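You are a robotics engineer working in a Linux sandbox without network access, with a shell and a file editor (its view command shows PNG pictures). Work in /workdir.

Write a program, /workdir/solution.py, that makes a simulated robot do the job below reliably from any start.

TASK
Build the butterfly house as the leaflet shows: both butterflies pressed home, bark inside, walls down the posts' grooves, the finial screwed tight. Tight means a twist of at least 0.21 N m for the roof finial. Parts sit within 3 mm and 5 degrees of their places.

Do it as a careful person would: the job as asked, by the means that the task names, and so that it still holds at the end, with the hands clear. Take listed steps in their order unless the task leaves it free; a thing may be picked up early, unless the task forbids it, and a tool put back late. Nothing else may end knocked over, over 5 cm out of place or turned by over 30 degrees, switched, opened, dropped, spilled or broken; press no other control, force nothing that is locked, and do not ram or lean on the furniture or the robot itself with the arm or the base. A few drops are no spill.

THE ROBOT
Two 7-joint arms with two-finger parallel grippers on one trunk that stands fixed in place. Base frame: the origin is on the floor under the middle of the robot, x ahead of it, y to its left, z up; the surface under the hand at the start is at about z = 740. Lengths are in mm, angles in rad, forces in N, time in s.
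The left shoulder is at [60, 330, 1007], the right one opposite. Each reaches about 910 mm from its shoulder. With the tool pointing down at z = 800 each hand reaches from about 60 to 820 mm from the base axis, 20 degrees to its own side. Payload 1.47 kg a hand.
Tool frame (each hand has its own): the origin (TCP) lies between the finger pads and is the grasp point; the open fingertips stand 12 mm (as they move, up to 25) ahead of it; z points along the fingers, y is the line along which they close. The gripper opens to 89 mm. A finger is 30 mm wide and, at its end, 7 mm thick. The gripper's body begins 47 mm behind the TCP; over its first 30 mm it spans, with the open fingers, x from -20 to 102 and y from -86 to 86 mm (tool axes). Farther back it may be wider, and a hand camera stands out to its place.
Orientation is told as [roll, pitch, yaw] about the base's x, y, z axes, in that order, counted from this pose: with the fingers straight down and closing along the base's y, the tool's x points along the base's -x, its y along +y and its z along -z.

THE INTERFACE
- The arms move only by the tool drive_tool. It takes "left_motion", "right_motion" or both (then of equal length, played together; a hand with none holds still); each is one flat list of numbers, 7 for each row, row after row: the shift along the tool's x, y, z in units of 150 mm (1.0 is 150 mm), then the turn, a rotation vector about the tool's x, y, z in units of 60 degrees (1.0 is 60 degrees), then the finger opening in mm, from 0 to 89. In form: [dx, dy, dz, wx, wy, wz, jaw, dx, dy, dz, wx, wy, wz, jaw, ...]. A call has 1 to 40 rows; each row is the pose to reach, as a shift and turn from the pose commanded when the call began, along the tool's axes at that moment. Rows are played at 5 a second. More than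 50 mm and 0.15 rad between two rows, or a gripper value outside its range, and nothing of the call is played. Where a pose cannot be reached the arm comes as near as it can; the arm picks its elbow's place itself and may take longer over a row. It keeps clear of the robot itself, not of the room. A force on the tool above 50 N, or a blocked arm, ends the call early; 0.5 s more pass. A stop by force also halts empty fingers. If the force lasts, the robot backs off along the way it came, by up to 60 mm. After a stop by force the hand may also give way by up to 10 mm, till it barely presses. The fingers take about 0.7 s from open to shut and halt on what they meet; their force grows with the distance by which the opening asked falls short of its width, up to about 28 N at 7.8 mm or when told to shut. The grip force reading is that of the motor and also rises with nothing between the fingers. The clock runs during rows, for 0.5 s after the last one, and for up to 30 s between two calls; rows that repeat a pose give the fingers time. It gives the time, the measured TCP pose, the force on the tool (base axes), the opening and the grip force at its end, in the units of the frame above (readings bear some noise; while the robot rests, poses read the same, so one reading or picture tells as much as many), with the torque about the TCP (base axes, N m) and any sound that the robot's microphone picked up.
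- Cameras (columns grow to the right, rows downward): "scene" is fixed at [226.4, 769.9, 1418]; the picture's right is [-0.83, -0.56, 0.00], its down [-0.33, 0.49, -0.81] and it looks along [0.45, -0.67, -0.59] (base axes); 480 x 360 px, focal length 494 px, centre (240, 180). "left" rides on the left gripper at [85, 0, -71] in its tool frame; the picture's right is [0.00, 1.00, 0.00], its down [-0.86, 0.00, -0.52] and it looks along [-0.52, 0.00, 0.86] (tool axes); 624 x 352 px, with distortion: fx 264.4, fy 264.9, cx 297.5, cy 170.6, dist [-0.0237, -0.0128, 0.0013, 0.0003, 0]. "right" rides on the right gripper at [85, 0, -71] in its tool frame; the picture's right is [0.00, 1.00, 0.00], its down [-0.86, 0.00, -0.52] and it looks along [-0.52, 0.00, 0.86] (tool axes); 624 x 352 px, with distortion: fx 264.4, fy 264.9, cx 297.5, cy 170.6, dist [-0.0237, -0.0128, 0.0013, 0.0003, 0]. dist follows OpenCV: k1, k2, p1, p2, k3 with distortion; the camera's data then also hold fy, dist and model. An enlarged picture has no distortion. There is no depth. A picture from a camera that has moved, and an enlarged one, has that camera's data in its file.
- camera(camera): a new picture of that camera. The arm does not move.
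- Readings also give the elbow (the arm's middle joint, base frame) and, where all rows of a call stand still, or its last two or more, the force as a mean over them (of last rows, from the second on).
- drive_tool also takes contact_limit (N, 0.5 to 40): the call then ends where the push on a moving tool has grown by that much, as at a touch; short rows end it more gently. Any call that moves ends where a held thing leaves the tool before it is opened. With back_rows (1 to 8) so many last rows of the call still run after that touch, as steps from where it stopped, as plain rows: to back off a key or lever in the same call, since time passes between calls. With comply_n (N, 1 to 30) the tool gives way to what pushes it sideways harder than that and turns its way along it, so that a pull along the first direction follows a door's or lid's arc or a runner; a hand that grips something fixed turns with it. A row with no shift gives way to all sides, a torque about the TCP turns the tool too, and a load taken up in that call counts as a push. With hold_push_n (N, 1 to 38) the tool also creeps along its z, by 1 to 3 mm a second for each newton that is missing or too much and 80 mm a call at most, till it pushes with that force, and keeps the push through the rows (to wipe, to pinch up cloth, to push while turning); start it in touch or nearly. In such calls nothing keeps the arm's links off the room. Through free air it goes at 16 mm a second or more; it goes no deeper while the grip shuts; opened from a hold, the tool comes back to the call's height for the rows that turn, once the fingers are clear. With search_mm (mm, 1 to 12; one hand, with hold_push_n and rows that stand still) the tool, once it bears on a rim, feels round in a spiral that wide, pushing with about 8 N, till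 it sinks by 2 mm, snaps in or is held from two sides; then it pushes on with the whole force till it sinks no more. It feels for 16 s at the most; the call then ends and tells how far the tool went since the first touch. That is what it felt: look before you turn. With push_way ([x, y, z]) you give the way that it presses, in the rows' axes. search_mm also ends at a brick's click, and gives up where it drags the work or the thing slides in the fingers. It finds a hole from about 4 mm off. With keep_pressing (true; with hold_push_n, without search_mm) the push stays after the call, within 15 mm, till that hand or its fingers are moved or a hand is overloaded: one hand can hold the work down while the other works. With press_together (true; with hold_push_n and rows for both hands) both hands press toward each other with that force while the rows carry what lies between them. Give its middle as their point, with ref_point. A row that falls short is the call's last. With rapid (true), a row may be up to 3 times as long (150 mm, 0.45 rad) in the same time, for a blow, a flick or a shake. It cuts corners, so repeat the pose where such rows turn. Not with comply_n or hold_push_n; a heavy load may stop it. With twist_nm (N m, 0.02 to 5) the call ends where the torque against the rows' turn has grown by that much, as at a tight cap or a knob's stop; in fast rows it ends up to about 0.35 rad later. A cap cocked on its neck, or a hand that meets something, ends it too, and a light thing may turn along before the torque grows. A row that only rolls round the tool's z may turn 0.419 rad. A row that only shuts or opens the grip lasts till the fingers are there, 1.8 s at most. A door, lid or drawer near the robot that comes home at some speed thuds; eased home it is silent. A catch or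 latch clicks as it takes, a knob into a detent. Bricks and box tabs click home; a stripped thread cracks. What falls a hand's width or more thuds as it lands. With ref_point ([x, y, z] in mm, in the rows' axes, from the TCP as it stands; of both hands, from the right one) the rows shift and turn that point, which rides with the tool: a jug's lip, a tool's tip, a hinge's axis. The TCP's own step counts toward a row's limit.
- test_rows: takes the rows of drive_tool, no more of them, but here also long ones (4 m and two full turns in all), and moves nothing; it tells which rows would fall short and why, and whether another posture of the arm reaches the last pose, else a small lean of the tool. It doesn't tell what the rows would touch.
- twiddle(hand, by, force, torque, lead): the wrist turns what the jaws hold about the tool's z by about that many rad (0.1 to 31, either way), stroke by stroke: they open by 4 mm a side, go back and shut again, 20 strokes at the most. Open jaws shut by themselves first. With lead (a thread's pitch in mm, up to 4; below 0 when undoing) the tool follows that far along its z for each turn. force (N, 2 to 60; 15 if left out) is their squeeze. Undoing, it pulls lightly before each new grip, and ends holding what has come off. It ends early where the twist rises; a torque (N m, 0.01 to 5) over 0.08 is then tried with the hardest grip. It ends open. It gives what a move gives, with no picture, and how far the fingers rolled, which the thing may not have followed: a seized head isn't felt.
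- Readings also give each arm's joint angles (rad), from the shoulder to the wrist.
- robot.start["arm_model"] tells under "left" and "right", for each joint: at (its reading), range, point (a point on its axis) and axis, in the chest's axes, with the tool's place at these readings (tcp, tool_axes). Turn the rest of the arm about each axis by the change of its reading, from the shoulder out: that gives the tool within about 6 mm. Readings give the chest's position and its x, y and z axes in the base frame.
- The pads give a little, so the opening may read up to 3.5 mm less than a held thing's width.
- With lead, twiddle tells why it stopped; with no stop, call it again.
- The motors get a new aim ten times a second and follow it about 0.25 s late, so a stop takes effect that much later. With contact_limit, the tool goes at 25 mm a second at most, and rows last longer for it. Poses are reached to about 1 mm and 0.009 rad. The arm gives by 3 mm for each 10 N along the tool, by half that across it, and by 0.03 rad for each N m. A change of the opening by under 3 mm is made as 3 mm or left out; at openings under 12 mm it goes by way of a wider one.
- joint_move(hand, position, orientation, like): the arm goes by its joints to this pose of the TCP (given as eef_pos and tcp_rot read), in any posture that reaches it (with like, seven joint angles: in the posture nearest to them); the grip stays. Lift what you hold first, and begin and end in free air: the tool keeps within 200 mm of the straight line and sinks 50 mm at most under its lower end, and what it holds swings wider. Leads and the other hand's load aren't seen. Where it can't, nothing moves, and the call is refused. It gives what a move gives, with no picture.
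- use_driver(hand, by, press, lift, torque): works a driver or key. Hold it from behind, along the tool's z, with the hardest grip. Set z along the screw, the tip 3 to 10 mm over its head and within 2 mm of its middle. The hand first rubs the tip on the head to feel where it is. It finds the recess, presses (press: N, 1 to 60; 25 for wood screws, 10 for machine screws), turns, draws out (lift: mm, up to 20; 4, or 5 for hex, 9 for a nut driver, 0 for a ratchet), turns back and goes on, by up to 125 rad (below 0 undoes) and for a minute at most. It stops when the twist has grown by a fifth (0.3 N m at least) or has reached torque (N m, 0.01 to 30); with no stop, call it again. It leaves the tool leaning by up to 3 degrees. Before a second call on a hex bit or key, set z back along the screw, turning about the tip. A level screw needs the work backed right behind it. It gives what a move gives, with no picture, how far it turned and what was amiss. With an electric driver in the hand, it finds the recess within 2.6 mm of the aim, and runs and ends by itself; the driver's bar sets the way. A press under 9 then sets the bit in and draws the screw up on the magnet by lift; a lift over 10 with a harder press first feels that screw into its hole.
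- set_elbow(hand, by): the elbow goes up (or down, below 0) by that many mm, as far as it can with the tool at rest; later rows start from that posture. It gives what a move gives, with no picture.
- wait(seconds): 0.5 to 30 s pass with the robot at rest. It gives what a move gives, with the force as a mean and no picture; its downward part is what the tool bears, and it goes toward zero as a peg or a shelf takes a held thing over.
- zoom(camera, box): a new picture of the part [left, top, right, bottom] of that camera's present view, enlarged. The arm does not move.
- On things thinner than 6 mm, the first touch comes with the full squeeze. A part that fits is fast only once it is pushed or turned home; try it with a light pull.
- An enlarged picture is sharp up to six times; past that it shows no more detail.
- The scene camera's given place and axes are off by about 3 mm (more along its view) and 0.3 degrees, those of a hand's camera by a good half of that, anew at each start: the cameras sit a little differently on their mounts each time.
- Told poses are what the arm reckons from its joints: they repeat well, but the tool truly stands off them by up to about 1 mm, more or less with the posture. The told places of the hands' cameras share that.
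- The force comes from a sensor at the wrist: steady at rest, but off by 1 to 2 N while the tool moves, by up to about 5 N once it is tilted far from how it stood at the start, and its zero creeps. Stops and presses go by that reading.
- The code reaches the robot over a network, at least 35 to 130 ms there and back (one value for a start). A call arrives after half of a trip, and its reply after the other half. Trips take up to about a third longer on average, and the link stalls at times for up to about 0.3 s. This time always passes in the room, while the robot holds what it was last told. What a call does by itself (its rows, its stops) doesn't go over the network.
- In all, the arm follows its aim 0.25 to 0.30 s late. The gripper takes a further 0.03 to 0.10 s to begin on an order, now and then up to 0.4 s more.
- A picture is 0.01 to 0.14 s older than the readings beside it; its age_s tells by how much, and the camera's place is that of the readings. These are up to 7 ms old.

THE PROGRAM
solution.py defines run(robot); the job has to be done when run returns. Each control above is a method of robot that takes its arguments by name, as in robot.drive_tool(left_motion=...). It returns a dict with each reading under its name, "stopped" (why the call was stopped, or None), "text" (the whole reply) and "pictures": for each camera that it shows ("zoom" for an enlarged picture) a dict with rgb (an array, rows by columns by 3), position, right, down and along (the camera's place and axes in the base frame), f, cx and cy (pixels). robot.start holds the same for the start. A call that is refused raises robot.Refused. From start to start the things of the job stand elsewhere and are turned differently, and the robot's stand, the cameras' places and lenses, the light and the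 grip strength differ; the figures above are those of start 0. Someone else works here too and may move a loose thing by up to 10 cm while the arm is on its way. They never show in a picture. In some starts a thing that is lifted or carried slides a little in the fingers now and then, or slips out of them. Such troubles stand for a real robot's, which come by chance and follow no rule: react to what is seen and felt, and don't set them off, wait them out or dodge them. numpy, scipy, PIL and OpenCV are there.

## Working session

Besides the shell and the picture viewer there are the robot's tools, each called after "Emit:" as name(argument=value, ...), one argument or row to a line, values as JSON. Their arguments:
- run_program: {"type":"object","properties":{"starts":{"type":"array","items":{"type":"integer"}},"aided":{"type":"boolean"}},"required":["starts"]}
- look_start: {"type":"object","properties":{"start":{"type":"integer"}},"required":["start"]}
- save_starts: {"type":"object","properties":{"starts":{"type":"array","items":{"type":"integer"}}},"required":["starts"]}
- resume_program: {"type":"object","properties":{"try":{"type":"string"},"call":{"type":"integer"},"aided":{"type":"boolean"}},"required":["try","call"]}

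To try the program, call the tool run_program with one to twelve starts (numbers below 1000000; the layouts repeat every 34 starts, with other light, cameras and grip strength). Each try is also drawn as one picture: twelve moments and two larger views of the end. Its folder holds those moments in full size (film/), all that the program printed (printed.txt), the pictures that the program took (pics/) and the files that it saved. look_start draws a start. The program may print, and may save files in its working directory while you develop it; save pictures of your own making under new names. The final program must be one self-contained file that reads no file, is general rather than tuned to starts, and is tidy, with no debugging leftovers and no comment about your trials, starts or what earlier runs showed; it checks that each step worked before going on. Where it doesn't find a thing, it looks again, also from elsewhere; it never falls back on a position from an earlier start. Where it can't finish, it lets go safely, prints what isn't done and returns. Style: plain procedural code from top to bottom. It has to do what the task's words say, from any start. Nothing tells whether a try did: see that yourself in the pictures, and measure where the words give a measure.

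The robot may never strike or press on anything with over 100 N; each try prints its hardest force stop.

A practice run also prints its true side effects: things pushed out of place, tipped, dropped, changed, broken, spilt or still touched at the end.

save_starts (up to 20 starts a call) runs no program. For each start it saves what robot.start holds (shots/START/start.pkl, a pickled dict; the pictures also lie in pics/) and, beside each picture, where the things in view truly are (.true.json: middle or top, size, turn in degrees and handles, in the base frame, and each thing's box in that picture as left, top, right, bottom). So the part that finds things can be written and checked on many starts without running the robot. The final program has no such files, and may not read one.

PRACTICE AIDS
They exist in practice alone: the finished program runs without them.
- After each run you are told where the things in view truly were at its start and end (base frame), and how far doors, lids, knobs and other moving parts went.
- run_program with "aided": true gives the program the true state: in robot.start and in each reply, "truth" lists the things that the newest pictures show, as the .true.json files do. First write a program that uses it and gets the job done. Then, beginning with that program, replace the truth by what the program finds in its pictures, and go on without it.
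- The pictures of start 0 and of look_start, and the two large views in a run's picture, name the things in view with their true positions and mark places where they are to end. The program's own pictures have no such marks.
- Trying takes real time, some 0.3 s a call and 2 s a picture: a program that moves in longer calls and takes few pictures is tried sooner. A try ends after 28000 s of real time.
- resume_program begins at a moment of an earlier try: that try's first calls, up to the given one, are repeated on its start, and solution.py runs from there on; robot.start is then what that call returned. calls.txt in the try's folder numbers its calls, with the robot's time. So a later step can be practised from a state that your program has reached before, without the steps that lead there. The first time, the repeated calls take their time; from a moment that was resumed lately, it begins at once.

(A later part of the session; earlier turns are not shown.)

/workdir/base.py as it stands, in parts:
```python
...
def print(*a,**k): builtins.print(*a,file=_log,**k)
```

```bash
cd /workdir; cat seg.sh; grep -v -E "^ *[0-9.]+ #|travelled" runs/030_start116/log.txt | awk '$1>850 && $1<1250' | cut -c1-200
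```

```text
#!/bin/bash
sed -E 's/ m \[[^]]*\]//; s/the force on the tool changed by as much as/STOP/; s/\{.contact_limit.: ([0-9])\}/c\1/; s/ err \[[^]]*\]//; s/ +/ /g' runs/$1/log.txt | awk -v a=$2 -v b=$3 '$1>=a && $1<=b' | cut -c1-${4:-150}
 851.9    FIT is_gone floor m0.86 len3764 moved 4.8 mm 0.1 deg [533.4 -32.2 741.   89.6  -0.   -0.1] err [0.21 0.55 0.36] vs truth [2.2 2.6 1.1]
 858.6 NOTE DROP 2 post from [488.  60. 953.] truth [([576, -81, 829], 'tilt', 0, 'yaw', 89.0), ([427, 28, 750], 'tilt', 90, 'yaw', 141.0), ([500, 241, 829], 'tilt', 0, 'yaw', -154.0), ([522, 196, 829
 861.4 TROUBLE the arm stopped on its way
 861.4 NOTE lost post
 861.4 TROUBLE the post slipped out of the fingers
 869.9    FIT is_gone floor m0.88 len4134 moved 3.1 mm 0.2 deg [528.8 -35.1 739.1  89.8  -0.1   0.2] err [0.09 0.16 0.35] vs truth [-1.7 -0.4 -1. ]
 869.9    FIT is_gone wall rack m0.83 len2722 moved 2.8 mm 1.3 deg [ 747.8  262.6  738.1 -102.6   -0.     1.3] err [0.24 0.2  0.41] 
 869.9    FIT is_gone side wall m0.79 len1787 moved 0.7 mm 2.2 deg [ 710.8  323.   747.1 -102.6   -0.5    1.8] err [0.38 0.49 0.66] vs truth [-1.4 -0.9  0.5]
 869.9    FIT is_gone front wall m0.79 len1692 moved 1.3 mm 2.2 deg [ 687.8  222.7  746.4 -102.7   -0.2    1.6] err [0.17 0.22 0.58] vs truth [-1.2 -0.6 -0.1]
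 869.9    FIT is_gone back wall m0.79 len1262 moved 1.3 mm 1.9 deg [ 808.   301.6  747.7 -102.7   -0.2    1.9] err [0.86 0.36 0.53] vs truth [-2.4 -0.6  1.2]
 869.9    FIT is_gone side wall m0.78 len1307 moved 0.7 mm 2.1 deg [ 783.9  200.8  746.9 -102.7   -0.4    1.2] err [0.33 0.15 0.49] vs truth [-2.5 -0.5  0.4]
 869.9    FIT is_gone bark rack m0.83 len1651 moved 3.3 mm 0.4 deg [ 551.6 -254.3  738.7  -92.     0.1    0.1] err [0.12 0.11 0.49] 
 869.9    FIT is_gone bark m0.90 len789 moved 2.3 mm 0.2 deg [529.4 -17.1 748.2 179.8  -0.2   0.1] err [0.56 1.69 0.96] vs truth [-2.4 -1.1  0.7]
 869.9    FIT is_gone bark m0.82 len835 moved 1.9 mm 0.5 deg [ 529.5  -55.4  748.  -179.9   -0.     0.3] err [0.61 1.2  0.89] vs truth [-1.5 -1.   0.5]
 869.9    FIT is_gone post rack m0.95 len1922 moved 2.0 mm 0.2 deg [488.  263.3 739.5 115.8  -0.    0.1] err [0.18 0.15 0.6 ] 
 869.9    FIT is_gone post m0.88 len1242 moved 2.0 mm 0.3 deg [ 521.2  195.7  750.3 -154.4   -0.2    0.1] err [0.19 0.11 0.76] vs truth [-0.7 -0.1  1.8]
 869.9    FIT is_gone post m0.94 len1334 moved 1.8 mm 0.2 deg [ 499.3  240.6  750.  -154.2   -0.2    0. ] err [0.21 0.08 0.7 ] vs truth [-0.5 -0.2  1.5]
 869.9    FIT is_gone post m0.95 len1124 moved 2.7 mm 0.6 deg [573.9 -80.5 749.2  89.2  -0.2   0.2] err [0.27 1.   0.69] vs truth [-1.7  0.3  0.7]
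 869.9    FIT is_gone roof m0.92 len2407 moved 6.2 mm 0.3 deg [ 700.6 -236.7  739.8 -178.9   -0.1   -0. ] err [0.08 0.07 0.33] vs truth [-2.4  0.3 -0.2]
 869.9    FIT is_gone cup m0.94 len621 moved 2.4 mm 0.4 deg [627.3 -36.  747.8  29.3   0.2  -0.4] err [0.39 0.59 0.89] vs truth [-2.7  0.1 -0.2]
 869.9    FIT is_gone finial m0.78 len564 moved 0.6 mm 1.1 deg [ 395.  -321.3  754.9   61.     9.1   92.4] err [0.39 0.28 0.97] vs truth [-1.6 -0.1  0. ]
 869.9 NOTE found post [ 477.   90.  751.  102.   89. -128.] None vs truth 1.0 mm 180.0 deg
 869.9 MOVE post left 0 20 [ 501.  240.  749. -154.   -0.    0.]
 890.8    FIT refit post rack m0.90 len2655 moved 0.4 mm 0.2 deg [489.4 262.3 739.7 115.8   0.2   0. ] err [0.09 0.14 0.26] 
 890.8    FIT refit post m0.88 len1590 moved 0.4 mm 0.3 deg [ 500.4  240.   749.7 -154.2   -0.1    0.3] err [0.17 0.21 0.25] vs truth [ 0.2 -0.6  1.2]
 899.1 took
 908.7    FIT is_gone floor m0.87 len3844 moved 4.8 mm 0.1 deg [533.  -32.1 741.3  89.7  -0.   -0.1] err [0.2  0.54 0.35] vs truth [1.8 2.6 1.4]
 912.6    FIT is_gone floor m0.87 len3844 moved 4.9 mm 0.2 deg [533.2 -32.  741.3  89.6  -0.   -0.1] err [0.2  0.54 0.35] vs truth [1.9 2.7 1.3]
 916.4    FIT is_gone floor m0.84 len3855 moved 5.0 mm 0.2 deg [533.2 -31.9 741.2  89.6  -0.   -0.1] err [0.2  0.55 0.36] vs truth [2.  2.9 1.3]
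 920.0    FIT is_gone floor m0.87 len3835 moved 4.9 mm 0.1 deg [533.1 -32.  741.2  89.7  -0.   -0.1] err [0.2  0.54 0.35] vs truth [1.9 2.7 1.3]
 925.7    FIT refit floor m0.86 len9783 moved 1.7 mm 0.2 deg [531.4 -34.8 739.9  89.7   0.    0.2] err [0.03 0.04 0.07] vs truth [ 0.7  0.1 -0.2]
 925.7    FIT side_view floor m0.92 len3862 moved 3.8 mm 0.3 deg [533.3 -31.8 741.2  89.6  -0.1  -0.1] err [0.1  0.39 0.26] vs truth [2.1 2.9 1.3]
 925.7    FIT refit_held post m0.86 len1425 moved 1.1 mm 0.3 deg [486.1 -81.6 794.8  -0.1  -0.1  -0.4] err [0.08 0.08 0.21] vs truth [-0.1 -0.1  0.3]
 925.7    FIT refit_held post m0.86 len1425 moved 1.1 mm 0.3 deg [486.1 -81.6 794.8  -0.1  -0.1  -0.4] err [0.08 0.09 0.21] vs truth [-0.1 -0.1  0.3]
 929.7    FIT refit floor m0.87 len9178 moved 0.3 mm 0.1 deg [531.6 -34.9 739.8  89.7   0.    0.1] err [0.03 0.04 0.06] vs truth [ 0.8  0.  -0.2]
 929.7    FIT side_view floor m0.92 len3403 moved 3.6 mm 0.3 deg [533.3 -32.1 741.4  89.6  -0.1  -0.1] err [0.1  0.39 0.27] vs truth [2.1 2.6 1.5]
 929.7    FIT refit_held post m0.89 len1536 moved 0.4 mm 0.1 deg [486.7 -80.4 770.2  -0.5   0.3  -0.2] err [0.07 0.08 0.2 ] vs truth [ 0.1 -0.1 -0.3]
 929.7    FIT refit_held post m0.89 len1543 moved 0.4 mm 0.1 deg [486.8 -80.4 770.1  -0.5   0.3  -0.2] err [0.07 0.08 0.2 ] vs truth [ 0.1 -0.1 -0.4]
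 939.8 LEFT True [ 0.   0.6 -0.1] floor drop 0
 943.2    FIT refit floor m0.89 len11061 moved 0.4 mm 0.1 deg [531.9 -34.5 740.1  89.6  -0.    0.1] err [0.04 0.04 0.06] vs truth [1.  0.2 0.1]
 943.2    FIT refit post m0.94 len1614 moved 0.6 mm 0.3 deg [486.7 -79.  749.6  -0.6  -0.    0.2] err [0.15 0.26 0.23] vs truth [0.6 0.7 1.1]
 943.2 SEAT [-44.8  44.9   9.4 -90.2  -0.1   0.2]
 943.2 MOVE post left 0 20 [ 522.  195.  750. -154.   -0.    0.]
 946.9    FIT is_gone floor m0.84 len4285 moved 3.2 mm 0.1 deg [533.2 -31.8 741.1  89.6  -0.   -0.1] err [0.2  0.52 0.34] vs truth [2.  2.9 1.2]
 951.9    FIT is_gone floor m0.86 len4326 moved 3.2 mm 0.1 deg [533.  -31.9 741.3  89.7  -0.   -0.1] err [0.2  0.51 0.33] vs truth [1.9 2.9 1.3]
 958.2    FIT refit post rack m0.91 len4893 moved 2.1 mm 0.2 deg [490.4 264.  739.1 115.8   0.   -0.2] err [0.04 0.06 0.14] 
 958.2    FIT refit post m0.88 len2159 moved 0.6 mm 0.2 deg [ 522.9  196.2  749.5 -154.2    0.2    0.1] err [0.26 0.16 0.24] vs truth [0.6 0.2 1. ]
 966.5 took
 968.8    FIT is_gone floor m0.86 len4330 moved 3.2 mm 0.1 deg [533.1 -31.8 741.1  89.6  -0.   -0.1] err [0.2  0.51 0.33] vs truth [1.9 3.  1.1]
 975.3 NOTE DROP 3 post from [562.  96. 891.] truth [([576, -81, 829], 'tilt', 0, 'yaw', 89.0), ([427, 28, 750], 'tilt', 90, 'yaw', 141.0), ([486, -80, 829], 'tilt', 0, 'yaw', -1.0), ([585, 53, 766], 
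 975.3 TROUBLE the arm stopped on its way
 975.3 NOTE lost post
 975.3 TROUBLE the post slipped out of the fingers
 986.4    FIT is_gone floor m0.87 len4410 moved 3.1 mm 0.3 deg [528.9 -35.  739.   89.8  -0.    0.1] err [0.09 0.14 0.33] vs truth [-1.8 -0.1 -1.1]
 986.4    FIT is_gone wall rack m0.82 len2743 moved 3.0 mm 1.2 deg [ 747.6  262.5  738.1 -102.6   -0.     1.2] err [0.24 0.19 0.4 ] 
 986.4    FIT is_gone side wall m0.79 len1791 moved 1.0 mm 2.2 deg [ 710.5  322.9  747.3 -102.7   -0.5    1.8] err [0.36 0.47 0.67] vs truth [-1.6 -1.   0.7]
 986.4    FIT is_gone front wall m0.80 len1687 moved 1.4 mm 2.2 deg [ 687.7  223.1  746.5 -102.6    0.     1.6] err [0.17 0.19 0.57] vs truth [-1.3 -0.5 -0. ]
 986.4    FIT is_gone back wall m0.79 len1277 moved 1.4 mm 1.9 deg [ 807.8  301.6  747.7 -102.6   -0.2    1.9] err [0.86 0.37 0.52] vs truth [-2.5 -0.6  1.1]
 986.4    FIT is_gone side wall m0.77 len1311 moved 0.8 mm 2.1 deg [ 783.7  200.8  746.9 -102.7   -0.3    1.1] err [0.34 0.16 0.49] vs truth [-2.7 -0.5  0.4]
 986.4    FIT is_gone bark rack m0.83 len1651 moved 3.2 mm 0.4 deg [ 551.5 -254.2  738.9  -92.     0.1    0.1] err [0.12 0.11 0.49] 
 986.4    FIT is_gone bark m0.88 len773 moved 2.9 mm 0.3 deg [529.2 -16.5 748.2 179.8  -0.2  -0.1] err [0.57 1.75 0.96] vs truth [-2.5 -0.6  0.7]
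 986.4    FIT is_gone bark m0.82 len838 moved 2.6 mm 0.5 deg [ 529.4  -54.5  747.8 -179.9   -0.1    0.1] err [0.61 1.19 0.89] vs truth [-2.5 -0.4  0.3]
 986.4    FIT is_gone post rack m0.96 len1143 moved 2.9 mm 0.0 deg [487.6 263.3 739.6 115.8   0.   -0. ] err [0.22 0.18 0.7 ] 
 986.4    FIT is_gone post m0.92 len936 moved 2.6 mm 0.2 deg [484.1 -80.  749.   -0.4   0.2   0.1] err [0.92 1.09 1.  ] vs truth [-1.7 -0.1  0.5]
 986.4    FIT is_gone post m0.92 len734 moved 0.9 mm 0.7 deg [ 477.1   90.3  750.9  102.5   89.3 -127.9] err [0.46 0.47 1.52] vs truth [-1.2  0.2  0.2]
 986.4    FIT is_gone post m0.95 len1252 moved 2.9 mm 0.5 deg [573.8 -80.8 749.8  89.2  -0.1   0.2] err [0.1  0.24 0.69] vs truth [-1.8  0.1  1.3]
 986.4    FIT is_gone roof m0.92 len2399 moved 0.3 mm 0.1 deg [ 700.5 -236.4  739.9 -178.9   -0.1   -0. ] err [0.08 0.07 0.33] vs truth [-2.4  0.6 -0.1]
 986.4    FIT is_gone cup m0.94 len594 moved 2.6 mm 0.2 deg [627.3 -35.6 747.8  29.1   0.1  -0.2] err [0.4  0.6  0.89] vs truth [-2.7  0.4 -0.2]
 986.4    FIT is_gone finial m0.78 len558 moved 0.5 mm 0.9 deg [ 394.9 -321.3  754.8   61.     8.9   92.2] err [0.39 0.28 0.98] vs truth [-1.7 -0.1 -0. ]
 986.4 NOTE found post [ 568.  129.  748. -104.   75.  -24.] None vs truth 2.5 mm 160.9 deg
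 986.4 MOVE post left 45 20 [ 477.   90.  751.  102.   89. -128.]
1007.6    FIT is_gone floor m0.84 len4389 moved 2.8 mm 0.1 deg [533.1 -32.3 741.2  89.7   0.   -0.1] err [0.19 0.51 0.33] vs truth [1.9 2.5 1.3]
1014.1    FIT is_gone floor m0.84 len4366 moved 2.9 mm 0.1 deg [533.1 -32.3 741.4  89.7  -0.   -0.1] err [0.19 0.51 0.33] vs truth [1.9 2.5 1.4]
1020.7    FIT is_gone floor m0.84 len4385 moved 2.9 mm 0.1 deg [533.1 -32.2 741.3  89.6   0.   -0.1] err [0.19 0.52 0.34] vs truth [1.9 2.6 1.4]
1026.6    FIT refit post m0.91 len1260 moved 0.8 mm 0.3 deg [ 477.7   90.   749.5 -137.9   89.8   -8.5] err [0.16 0.14 0.36] vs truth [-0.4 -0.2 -0.2]
1036.2    FIT is_gone floor m0.84 len4370 moved 2.9 mm 0.1 deg [533.1 -32.2 741.3  89.6   0.   -0.1] err [0.19 0.51 0.33] vs truth [1.9 2.6 1.4]
1039.7    FIT is_gone floor m0.84 len4366 moved 2.9 mm 0.1 deg [533.1 -32.3 741.3  89.7  -0.   -0.1] err [0.19 0.51 0.33] vs truth [1.9 2.5 1.4]
1044.7    FIT is_gone floor m0.83 len4367 moved 2.9 mm 0.1 deg [533.1 -32.3 741.4  89.7  -0.   -0.1] err [0.19 0.52 0.34] vs truth [1.8 2.5 1.4]
1051.8    FIT is_gone floor m0.83 len4350 moved 2.9 mm 0.1 deg [533.1 -32.3 741.3  89.7   0.   -0.1] err [0.19 0.51 0.33] vs truth [1.9 2.5 1.4]
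1057.5    FIT refit_held post m0.95 len421 moved 0.9 mm 0.3 deg [ 478.4   90.1  873.4 -140.8   89.6  -11.1] err [0.3  0.31 0.56] vs truth [-0.1 -0.8 -0. ]
1057.5 NOTE hangs True 1.1 mm 0.5 deg
1057.5 took
1057.5    FIT is_gone floor m0.83 len4385 moved 3.0 mm 0.1 deg [533.1 -32.2 741.3  89.7   0.   -0.1] err [0.19 0.52 0.34] vs truth [1.9 2.7 1.3]
1061.4    FIT is_gone floor m0.83 len4326 moved 2.8 mm 0.1 deg [533.  -32.4 741.4  89.7  -0.   -0.1] err [0.19 0.51 0.33] vs truth [1.8 2.4 1.4]
1066.8    FIT is_gone floor m0.85 len4371 moved 2.8 mm 0.1 deg [533.1 -32.4 741.4  89.7   0.   -0.1] err [0.19 0.51 0.33] vs truth [1.8 2.5 1.4]
1071.7    FIT is_gone floor m0.84 len4386 moved 2.9 mm 0.1 deg [533.1 -32.3 741.3  89.7   0.   -0.1] err [0.19 0.5  0.32] vs truth [1.8 2.6 1.4]
1078.5    FIT refit floor m0.83 len9167 moved 1.5 mm 0.2 deg [531.9 -36.  740.5  89.7   0.1  -0. ] err [0.04 0.1  0.06] vs truth [ 0.9 -0.9  0.5]
1082.2    FIT side_view floor m0.96 len2619 moved 2.8 mm 0.3 deg [533.3 -33.7 741.5  89.5   0.1  -0.1] err [0.17 0.24 0.28] vs truth [2.  1.1 1.6]
1082.2    FIT refit_held post m0.88 len2057 moved 0.5 mm 0.3 deg [486.3  10.5 794.9 -90.4  -0.2  -0.1] err [0.05 0.11 0.09] vs truth [ 0.4 -0.2  0.4]
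1082.2    FIT refit_held post m0.88 len2057 moved 0.6 mm 0.3 deg [486.3  10.5 794.9 -90.4  -0.2  -0.1] err [0.05 0.11 0.09] vs truth [ 0.4 -0.2  0.4]
1085.6    FIT refit floor m0.81 len9570 moved 0.7 mm 0.2 deg [531.8 -35.6 740.6  89.6   0.2   0. ] err [0.03 0.07 0.05] vs truth [ 0.9 -0.4  0.5]
1085.6    FIT side_view floor m0.96 len2201 moved 2.6 mm 0.3 deg [533.5 -33.7 741.3  89.5   0.   -0.2] err [0.21 0.3  0.37] vs truth [2.1 1.1 1.4]
1085.6    FIT refit_held post m0.91 len2096 moved 0.7 mm 0.5 deg [487.1   9.3 770.  -90.3   0.1  -0. ] err [0.05 0.11 0.09] vs truth [0.2 0.2 0.5]
1098.1 LEFT True [-0.6  0.4  0.1] floor drop 0
1101.6    FIT refit floor m0.84 len10352 moved 0.9 mm 0.2 deg [531.5 -35.8 740.8  89.8   0.2   0. ] err [0.05 0.11 0.07] vs truth [ 0.5 -0.5  0.8]
1101.6    FIT refit post m0.89 len1223 moved 0.9 mm 0.3 deg [486.7   9.9 749.8 -90.3  -0.2   0.1] err [0.21 0.46 0.07] vs truth [-0.4  0.2  1.3]
1101.6 SEAT [ 45.4  45.    9.1 180.   -0.1   0.1]
1101.6 MOVE post left 90 20 [ 568.  129.  748. -104.   75.  -24.]
1118.2    FIT refit post m0.99 len2813 moved 2.9 mm 4.6 deg [570.5 129.9 748.4 -86.5  76.5  -7.4] err [0.2  0.66 0.99] vs truth [ 0.5 -0.   1.1]
1130.9    FIT refit_held post m0.96 len486 moved 1.0 mm 0.4 deg [573.2 131.1 873.6 -86.7  76.8  -7.2] err [0.39 1.06 1.13] vs truth [0.8 0.1 0.9]
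1130.9 NOTE hangs True 1.2 mm 0.5 deg
1130.9 took
1130.9    FIT is_gone floor m0.85 len4796 moved 4.1 mm 0.2 deg [533.5 -32.5 741.2  89.7   0.   -0.1] err [0.17 0.48 0.31] vs truth [2.2 2.4 1.3]
1154.8    FIT refit post rack m0.95 len418 moved 2.2 mm 0.3 deg [488.8 265.3 740.9 116.1  -0.   -0. ] err [0.71 0.53 0.81] 
1154.8    FIT side_view post rack m0.96 len667 moved 3.1 mm 0.2 deg [491.6 266.6 741.4 116.   -0.1  -0.1] err [0.29 2.15 0.91] 
1154.8    FIT refit_held post m0.82 len1399 moved 1.6 mm 0.9 deg [457.5 331.9 795.4 -64.9  -0.4   0.1] err [0.09 0.17 0.25] vs truth [-0.8  1.3  0.9]
1154.8    FIT refit_held post m0.82 len1412 moved 1.7 mm 0.9 deg [457.5 331.9 795.4 -64.8  -0.4   0.1] err [0.09 0.17 0.26] vs truth [-0.9  1.3  0.9]
1158.7    FIT refit post rack m0.92 len260 moved 0.6 mm 0.1 deg [488.7 265.5 740.6 116.1  -0.   -0. ] err [0.87 0.62 0.88] 
1158.7    FIT side_view post rack m0.96 len636 moved 3.2 mm 0.2 deg [491.5 266.8 741.3 116.   -0.1  -0.1] err [0.29 2.14 0.91] 
1158.7    FIT refit_held post m0.86 len1539 moved 0.2 mm 0.4 deg [456.2 332.1 770.8 -64.7  -0.1   0. ] err [0.09 0.15 0.23] vs truth [-0.9  1.2  0.3]
1158.7    FIT refit_held post m0.86 len1536 moved 0.2 mm 0.4 deg [456.2 332.1 770.8 -64.7  -0.1   0. ] err [0.09 0.15 0.24] vs truth [-0.9  1.2  0.3]
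1167.0 LEFT True [-0.2  0.3  0.5] post rack drop 0
1170.6    FIT refit post rack m0.91 len1935 moved 2.4 mm 0.3 deg [489.1 263.9 738.3 115.9   0.1   0.1] err [0.19 0.34 0.33] 
1170.6    FIT refit post m0.93 len1051 moved 1.5 mm 0.2 deg [455.7 332.7 748.8 -64.1   0.2  -0.1] err [0.62 1.07 0.87] vs truth [-0.1  0.5  0.3]
1170.6 SEAT [  76.5    0.1   10.7 -179.9    0.3   -0.1]
1170.6 MOVE post left 0 20 [456. 333. 749. -64.   0.  -0.]
1191.8    FIT refit post rack m0.82 len2851 moved 2.0 mm 0.4 deg [488.6 264.7 738.2 115.7  -0.3   0. ] err [0.1  0.13 0.24] 
1191.8    FIT refit post m0.77 len2172 moved 2.0 mm 0.9 deg [456.  332.3 749.3 -63.4   0.1  -0. ] err [0.18 0.31 0.24] vs truth [0.1 0.2 0.8]
1191.8    FIT refit post m0.77 len2171 moved 2.0 mm 0.9 deg [456.  332.3 749.3 -63.3   0.1  -0. ] err [0.18 0.3  0.24] vs truth [0.1 0.2 0.8]
1191.8 NOTE not taken
1191.8 MOVE post left 0 20 [ 456.  332.  749. -153.   -0.   -0.]
1196.4    FIT refit post rack m0.89 len2877 moved 1.9 mm 0.3 deg [488.9 264.6 738.1 115.7  -0.3   0. ] err [0.1  0.13 0.22] 
1196.4    FIT refit post m0.89 len2178 moved 1.5 mm 0.2 deg [ 456.4  332.   749.2 -153.3   -0.    -0. ] err [0.19 0.31 0.23] vs truth [0.5 0.  0.7]
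1204.7 took
1208.9    FIT is_gone floor m0.84 len4837 moved 3.9 mm 0.2 deg [533.4 -32.6 741.2  89.7   0.   -0.1] err [0.17 0.47 0.3 ] vs truth [2.1 2.3 1.2]
1213.8    FIT refit floor m0.81 len9769 moved 1.4 mm 0.1 deg [532.  -34.6 739.5  89.7  -0.1  -0. ] err [0.04 0.04 0.09] vs truth [ 0.9  0.1 -0.5]
1213.8    FIT side_view floor m0.87 len8223 moved 3.3 mm 0.1 deg [533.8 -32.4 741.1  89.6  -0.   -0.1] err [0.06 0.19 0.12] vs truth [2.5 2.2 1.2]
1213.8    FIT refit_held post m0.84 len2002 moved 0.8 mm 0.2 deg [577.2   9.9 795.5 179.8   0.2   0.4] err [0.08 0.1  0.22] vs truth [ 0.9  0.5 -0. ]
1213.8    FIT refit_held post m0.84 len2003 moved 0.8 mm 0.2 deg [577.2   9.9 795.4 179.8   0.2   0.5] err [0.08 0.1  0.22] vs truth [ 0.9  0.5 -0.1]
1218.9    FIT refit floor m0.81 len9910 moved 0.3 mm 0.1 deg [532.  -34.5 739.7  89.7  -0.1  -0.1] err [0.04 0.04 0.07] vs truth [ 0.9  0.2 -0.2]
1218.9    FIT side_view floor m0.83 len8245 moved 3.2 mm 0.1 deg [533.8 -32.2 741.1  89.6  -0.1  -0.1] err [0.06 0.19 0.12] vs truth [2.6 2.5 1.1]
1218.9    FIT refit_held post m0.82 len2070 moved 0.1 mm 0.1 deg [576.6   9.1 769.4 179.9  -0.1  -0. ] err [0.09 0.1  0.2 ] vs truth [ 0.8  1.  -0.1]
1218.9    FIT refit_held post m0.82 len2070 moved 0.1 mm 0.1 deg [576.6   9.1 769.4 179.9  -0.1  -0. ] err [0.09 0.1  0.2 ] vs truth [ 0.8  1.  -0.1]
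1227.4 LEFT True [0.7 0.7 0.1] floor drop 0
1231.1    FIT refit floor m0.77 len10905 moved 0.4 mm 0.1 deg [532.  -34.7 739.6  89.7  -0.1   0. ] err [0.04 0.05 0.09] vs truth [ 1.  -0.1 -0.4]
1231.1    FIT refit floor m0.77 len10923 moved 0.4 mm 0.1 deg [532.  -34.7 739.6  89.7  -0.1   0. ] err [0.04 0.05 0.09] vs truth [ 1.  -0.1 -0.4]
1231.1    FIT refit post m0.88 len2229 moved 0.3 mm 0.1 deg [577.4  10.  749.3 179.6  -0.   -0. ] err [0.13 0.29 0.22] vs truth [ 0.4 -0.1  0.8]
1231.1 SEAT [ 45.  -45.1   9.6  90.    0.    0. ]
1231.1 MOVE side wall left 10 80 [ 711.  323.  742. -102.   -1.    2.]
1235.4    FIT is_gone floor m0.85 len5492 moved 3.1 mm 0.1 deg [533.6 -32.3 741.1  89.6   0.   -0.1] err [0.17 0.48 0.31] vs truth [2.3 2.5 1.2]
1238.9    FIT is_gone floor m0.86 len5390 moved 3.1 mm 0.1 deg [533.5 -32.3 741.2  89.6  -0.   -0.1] err [0.17 0.48 0.31] vs truth [2.2 2.4 1.3]
1247.6    FIT refit wall rack m0.58 len7510 moved 3.1 mm 1.5 deg [ 749.3  265.4  739.6 -102.1    1.     0.9] err [0.06 0.09 0.12] 
1247.6    FIT refit wall rack m0.59 len7486 moved 3.3 mm 1.5 deg [ 749.3  265.6  739.5 -102.1    1.1    0.9] err [0.06 0.09 0.12] 
1247.6    FIT refit side wall m0.82 len2928 moved 3.0 mm 2.5 deg [ 712.6  324.4  747.4 -102.5   -0.1    2. ] err [0.29 0.13 0.11] vs truth [0.1 0.1 0.9]
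```

```bash
cd /workdir; cat src/c_fit.py
```

```text
# ---------------------------------------------------------------- fitting a model to the edges in pictures

FINEST = 0.17


def project(view, points):
    """Pixels and depths of points."""
    d = at(view["from base"], points)
    depth = np.maximum(d[..., 2], 1.0)
    return d[..., :2] / depth[..., None] * view["f"] + view["centre"], d[..., 2]


def in_picture(view, pixels, border=0):
    height, width = view["rgb"].shape[:2]
    return (pixels >= border).all(-1) & (pixels[..., 0] <= width - 1 - border) & (pixels[..., 1] <= height - 1 - border)


def hidden(points, eye, blockers):
    """Which points have a solid between them and the eye. A blocker is (solids, pose, how far it is widened)."""
    covered = np.zeros(len(points), bool)
    for solids, T, widen in blockers:
        start, end = at(inv(T), points), at(inv(T), eye)
        way = end - start
        for piece in solids:
            middle = (piece["low"] + piece["high"]) / 2
            nearest = np.clip(((middle - start) * way).sum(1) / (way * way).sum(1), 0, 1)
            near = ~covered & (norm(start + nearest[:, None] * way - middle) < norm(piece["high"] - middle) + widen + 1)
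            if near.any():
                planes = piece["planes"]
                offset = start[near] @ planes[:, :3].T + planes[:, 3] - widen
                rate = way[near] @ planes[:, :3].T
                t = -offset / np.where(np.abs(rate) < 1e-9, 1e-9, rate)
                enter, leave = np.where(rate <= -1e-9, t, 0).max(1), np.where(rate > -1e-9, t, 1).min(1)
                covered[near] = np.maximum(enter, 0) < np.minimum(leave, 1)
    return covered


def visible_edges(model, T, view, blockers, most=350):
    """Edge points that a view should show: their places, pixels, normals in the picture and lengths.

    Lengths in the picture count in steps of one pixel, or of FINEST mm where that is more; a normal is one step long."""
    eye = view["eye"]
    sight = at(inv(T), eye) - model["edge"]
    outline = ((sight * model["n1"]).sum(1) > 0) != ((sight * model["n2"]).sum(1) > 0)
    use = outline | ~model["smooth"]
    points = at(T, model["edge"][use])
    pixels, depth = project(view, points)
    step = np.maximum(1, FINEST * view["f"] / depth.clip(30))
    along = project(view, at(T, (model["edge"] + model["along"])[use]))[0] - pixels
    length = norm(along) / step * ((depth > 30) & in_picture(view, pixels, 4))
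    spacing = max(3.0, length.sum() / (2 * most))
    count = np.diff(np.floor(np.cumsum(np.r_[0, length]) / spacing))
    index = np.flatnonzero(count)
    index = index[~hidden(points[index], eye, [(model["solids"], T, -0.12)] + blockers)]
    normals = unit(along[index]) @ np.array([[0, 1], [-1, 0]]) * step[index, None]
    return points[index], pixels[index], normals, count[index] * spacing


def pixel_rates(view, points, normals, about):
    """How far each point moves along its normal in the picture for a shift and a turn about a point."""
    d, normals = at(view["from base"], points), normals / norm(normals)[:, None] ** 2
    rate = np.c_[normals, -(normals * d[:, :2]).sum(1) / d[:, 2]] * (view["f"] / d[:, 2:]) @ view["from base"][:3, :3]
    return np.c_[rate, np.cross(points - about, rate)]


def edge_peaks(view, pixels, normals, reach):
    """The changes of colour met along each normal: their offsets in steps and their strengths (0 to 1)."""
    offsets = np.arange(-reach - 2, reach + 3, dtype=float)
    line = pixels[:, None] + offsets[:, None] * normals[:, None]
    across = (normals @ np.array([[0, 1], [-1, 0]]))[:, None]
    profile = sum(cv2.remap(view["smooth"], (line + k * across).astype(np.float32), None, cv2.INTER_LINEAR,
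                            borderMode=cv2.BORDER_REPLICATE) for k in (-1.5, 0, 1.5)) / 3
    slope = norm(profile[:, 2:] - profile[:, :-2]) / 2
    before, here, after = slope[:, :-2], slope[:, 1:-1], slope[:, 2:]
    contrast = here / (1.5 + 0.018 * profile[:, 2:-2].mean(-1))
    strength = contrast ** 2 / (1 + contrast ** 2) * ((here > before) & (here >= after))
    for k in (2, 3):
        wider = np.pad(here, ((0, 0), (k, k)))
        strength *= here > 0.3 * np.maximum(wider[:, :-2 * k], wider[:, 2 * k:])
    where = offsets[2:-2] + 0.5 * (after - before) / np.maximum(2 * here - before - after, 1e-6) * (strength > 0)
    best = np.argsort(-strength, axis=1)[:, :min(8, reach + 1)]
    return np.take_along_axis(where, best, 1), np.take_along_axis(strength, best, 1)


def doubt(shift, tilt, yaw, height=None):
    """Standard errors of a pose in the base's axes (mm and degrees), as a matrix."""
    return np.diag([shift, shift, shift if height is None else height, tilt * DEG, tilt * DEG, yaw * DEG])


def search_edges(rates, where, strength, weight, start, spread):
    """A random search, narrowing down, for the step that brings the most edge points onto peaks."""
    centre, root = start, np.eye(len(start)) * spread
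    reach = int(np.abs(where).max()) + 2
    grid = np.arange(-reach, reach + 0.1, 0.5)
    rows = np.arange(len(rates))[:, None]
    for _ in range(7):
        blur = np.clip(0.35 * np.median(norm(rates @ root)), 1.2, 6)
        table = (strength[..., None] * np.exp(-0.5 * ((where[..., None] - grid) / blur) ** 2)).max(1)
        table = (table - table.mean(1, keepdims=True) * min(1, reach / blur / 8)) * weight[:, None]
        tries = centre + RNG.normal(size=(700, len(start))) @ root.T
        tries[0] = centre
        cell = np.clip(np.rint((rates @ (tries - start).T + reach) * 2).astype(int), 0, len(grid) - 1)
        score = table[rows, cell].sum(0) / weight.sum() - 0.004 * (tries ** 2).sum(1)
        elite = tries[np.argsort(-score)[:40]]
        centre = elite[:10].mean(0)
        root = np.linalg.cholesky((elite - centre).T @ (elite - centre) / 40 + 1e-8 * np.eye(len(start)))
    return centre


def settle(rates, where, strength, weight, start, states, blurs):
    """Draws each state's edge points onto their nearest peaks. Returns the states, their information and their matches."""
    for blur in blurs:
        miss = where - ((states - start) @ rates.T)[..., None]
        likely = strength * np.exp(-0.5 * (miss / blur) ** 2)
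        miss = np.take_along_axis(miss, likely.argmax(2)[..., None], 2)[..., 0]
        trust = likely.max(2) * weight / 12
        information = (trust[:, None] * rates.T) @ rates + np.eye(len(start))
        states = states + np.linalg.solve(information, ((trust * miss) @ rates - states)[..., None])[..., 0]
    miss = where - ((states - start) @ rates.T)[..., None]
    return states, information, (strength * np.exp(-0.5 * (miss / 1.2) ** 2)).max(2) @ weight / weight.sum()


def hop(rates, where, strength, weight, start, centre):
    """The best of the states that are met along the least certain directions."""
    loose = np.linalg.eigh((rates.T * weight) @ rates)[1][:, :2].T
    tries = np.r_[[start], centre + np.multiply.outer(np.linspace(-2.4, 2.4, 21), loose).reshape(-1, len(start))]
    states, _, matches = settle(rates, where, strength, weight, start, tries, (4, 2.5, 1.5, 1.2))
    return states[(matches - 0.004 * (states ** 2).sum(1)).argmax()]


def fit_edges(model, T0, errors, views, blockers, about=None, searches=1):
    """The pose near T0, within its standard errors, at which the model's edges lie on those in the views.

    Views from other arm postures than the last one's get a small shift of their own. Returns the pose, the share
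    of the edges found, and the standard errors that remain."""
    about = at(T0, model["middle"]) if about is None else about
    stands = [s for s in dict.fromkeys(v["stand"] for v in views) if s != views[-1]["stand"]]
    state = np.zeros(6 + 3 * len(stands))
    result = dict(pose=T0, match=0.0, errors=errors, about=about, length=0.0)
    stages = [1.0, 0.5][:searches] + [None, None]
    for number, spread in enumerate(stages):
        step = errors @ state[:6]
        T = shifted(turned(T0, step[3:], about), step[:3])
        rates, where, strength, weight = [], [], [], []
        for view in views:
            own = slice(6 + 3 * stands.index(view["stand"]), 9 + 3 * stands.index(view["stand"])) \
                if view["stand"] in stands else None
            slack = np.hypot(0.6, 0.003 * norm(view["eye"] - about))
            nudge = slack * state[own] if own else np.zeros(3)
            points, pixels, normals, length = visible_edges(model, shifted(T, nudge), view, blockers + view["blockers"])
            if len(points) < 5:
                continue
            rate = pixel_rates(view, points, normals, about + step[:3])
            full = np.zeros((len(points), len(state)))
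            full[:, :6] = rate @ errors
            if own:
                full[:, own] = slack * rate[:, :3]
            reach = int(np.clip(2.5 * spread * np.percentile(norm(full), 80), 7, 70)) if spread else 7
            peaks = edge_peaks(view, pixels, normals, reach)
            for store, value in zip((rates, where, strength, weight), (full, *peaks, length)):
                store.append(value)
        if not rates:
            return result
        rates, where, strength, weight = map(np.concatenate, (rates, where, strength, weight))
        start = state
        if spread:
            few = [values[::1 + len(rates) // 400] for values in (rates, where, strength, weight)]
            state = hop(*few, start, search_edges(*few, start, spread))
        blurs = (2.0, 1.5, 1.2, 1.0) if number < len(stages) - 1 else (1.0, 0.8, 0.7, 0.7)
        (state,), (information,), (match,) = settle(rates, where, strength, weight, start, state[None], blurs)
    step = errors @ state[:6]
    left = errors @ np.linalg.cholesky(np.linalg.inv(information)[:6, :6])
    return dict(pose=shifted(turned(T0, step[3:], about), step[:3]), match=match, errors=left, about=about + step[:3],
                length=weight.sum())


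def error_at(fit, point):
    """The standard error of a fit at a point, along the base's axes."""
    return norm(fit["errors"][:3] + np.cross(fit["errors"][3:].T, point - fit["about"]).T)


def make_view(picture, stand, correction=(0, 0, 0)):
    """A picture with its camera's pose; the correction is a shift of the camera along its own axes."""
    axes = np.array([picture["right"], picture["down"], picture["along"]], float).T
    axes = Rotation.from_matrix(axes).as_matrix()
    eye = picture["position"] + axes @ correction
    rgb = np.asarray(picture["rgb"])
    return dict(rgb=rgb, smooth=cv2.GaussianBlur(rgb.astype(np.float32), (0, 0), 0.7), f=picture["f"], stand=stand,
                centre=np.array([picture["cx"], picture["cy"]]) - 0.5, eye=eye, blockers=[],
                **{"from base": inv(pose(eye, axes))})
```

```bash
cd /workdir; ls runs/030_start110 runs/030_start124 | head -40; grep -E "NOTE|TROUBLE|MOVE" runs/030_start110/log.txt | awk '$1>2340' | grep -v rehearse | head -30| cut -c1-260; echo; grep -E "NOTE|TROUBLE|MOVE" runs/030_start124/log.txt | awk '$1>1210' | grep -v rehearse | head -30| cut -c1-260; python - <<'EOF'
import cv2,glob,numpy as np
a=[cv2.imread(sorted(glob.glob(f'/workdir/runs/030_start{n}/film/*'))[-1]) for n in (110,124)]
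print([x.shape for x in a], sorted(glob.glob('/workdir/runs/030_start110/film/*'))[-3:])
b=[cv2.imread(sorted(glob.glob(f'/workdir/runs/030_start{n}/drop*.jpg'))[-1]) for n in (110,124)]
cv2.imwrite('/workdir/tmp/a.png',np.hstack([cv2.resize(x,(640,480)) for x in b]))
EOF
```

```text
runs/030_start110:
calls.txt
drop1.jpg
drop2.jpg
drop3.jpg
drop4.jpg
film
film.png
fits
log.txt
noway110_777.pkl
pics
printed.txt
solution.py

runs/030_start124:
calls.txt
drop1.jpg
drop2.jpg
drop3.jpg
film
film.png
fits
log.txt
noway124_49.pkl
pics
printed.txt
solution.py
2358.7 NOTE DROP 3 side wall from [618. 244. 981.] truth [([577, 200, 758], 'tilt', 81, 'yaw', -63.0), ([822, 200, 821], 'tilt', 2, 'yaw', -62.0)]
2358.7 TROUBLE the arm stopped on its way
2358.7 NOTE lost side wall
2358.7 TROUBLE the side wall slipped out of the fingers
2365.6 NOTE found side wall [511. 167. 771. 117.  -5. 100.] None vs truth 2.3 mm 178.7 deg
2365.6 MOVE side wall left 30 80 [822. 200. 749. -62.   0.   1.]
2409.6 NOTE DROP 4 side wall from [693.  -2. 931.] truth [([577, 200, 758], 'tilt', 81, 'yaw', -63.0), ([827, 62, 743], 'tilt', 90, 'yaw', -83.0)]
2411.3 TROUBLE the arm stopped on its way
2411.3 NOTE lost side wall
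2411.3 TROUBLE the side wall slipped out of the fingers
2419.9 NOTE found side wall [899.  75. 742. -82.   0.  90.] None vs truth 3.5 mm 0.7 deg
2419.9 MOVE side wall left 90 80 [511. 167. 771. 117.  -5. 100.]
2450.1 NOTE hangs True 1.2 mm 0.2 deg
2489.2 MOVE back wall left 10 80 [774. 292. 746. -62.  -0.   1.]
2546.2 TROUBLE no part can be brought to its seat
2558.7 TROUBLE no part can be brought to its seat
2558.7 TROUBLE no part can be brought to its seat
2558.7 TROUBLE no part can be brought to its seat
2558.7 TROUBLE no part can be brought to its seat
2558.7 TROUBLE no part can be brought to its seat
2558.7 TROUBLE no part can be brought to its seat
2558.7 TROUBLE no part can be brought to its seat
2558.7 TROUBLE no part can be brought to its seat
2558.7 TROUBLE no part can be brought to its seat
2558.7 TROUBLE no part can be brought to its seat
2558.7 TROUBLE no part can be brought to its seat
2963.8 NOTE end ['bark rack', 'post rack', 'roof', 'finial']

1221.6 NOTE DROP 3 back wall from [760. 309. 934.] truth [([813, 187, 763], 'tilt', 90, 'yaw', 23.0)]
1221.6 TROUBLE the arm stopped on its way
1221.6 NOTE lost back wall
1221.6 TROUBLE the back wall slipped out of the fingers
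1232.9 NOTE found back wall [783. 255. 764.  23.  -0.  90.] None vs truth 1.7 mm 0.4 deg
1232.9 TROUBLE no part can be brought to its seat
1232.9 TROUBLE no part can be brought to its seat
1232.9 TROUBLE no part can be brought to its seat
1232.9 TROUBLE no part can be brought to its seat
1232.9 TROUBLE no part can be brought to its seat
1232.9 TROUBLE no part can be brought to its seat
1232.9 TROUBLE no part can be brought to its seat
1232.9 TROUBLE no part can be brought to its seat
1232.9 TROUBLE no part can be brought to its seat
1232.9 TROUBLE no part can be brought to its seat
1232.9 TROUBLE no part can be brought to its seat
1624.4 NOTE end ['bark rack', 'post rack', 'roof', 'finial']
[(400, 640, 3), (400, 640, 3)] ['/workdir/runs/030_start110/film/09_2308s.png', '/workdir/runs/030_start110/film/10_2860s.png', '/workdir/runs/030_start110/film/11_2964s.png']
```

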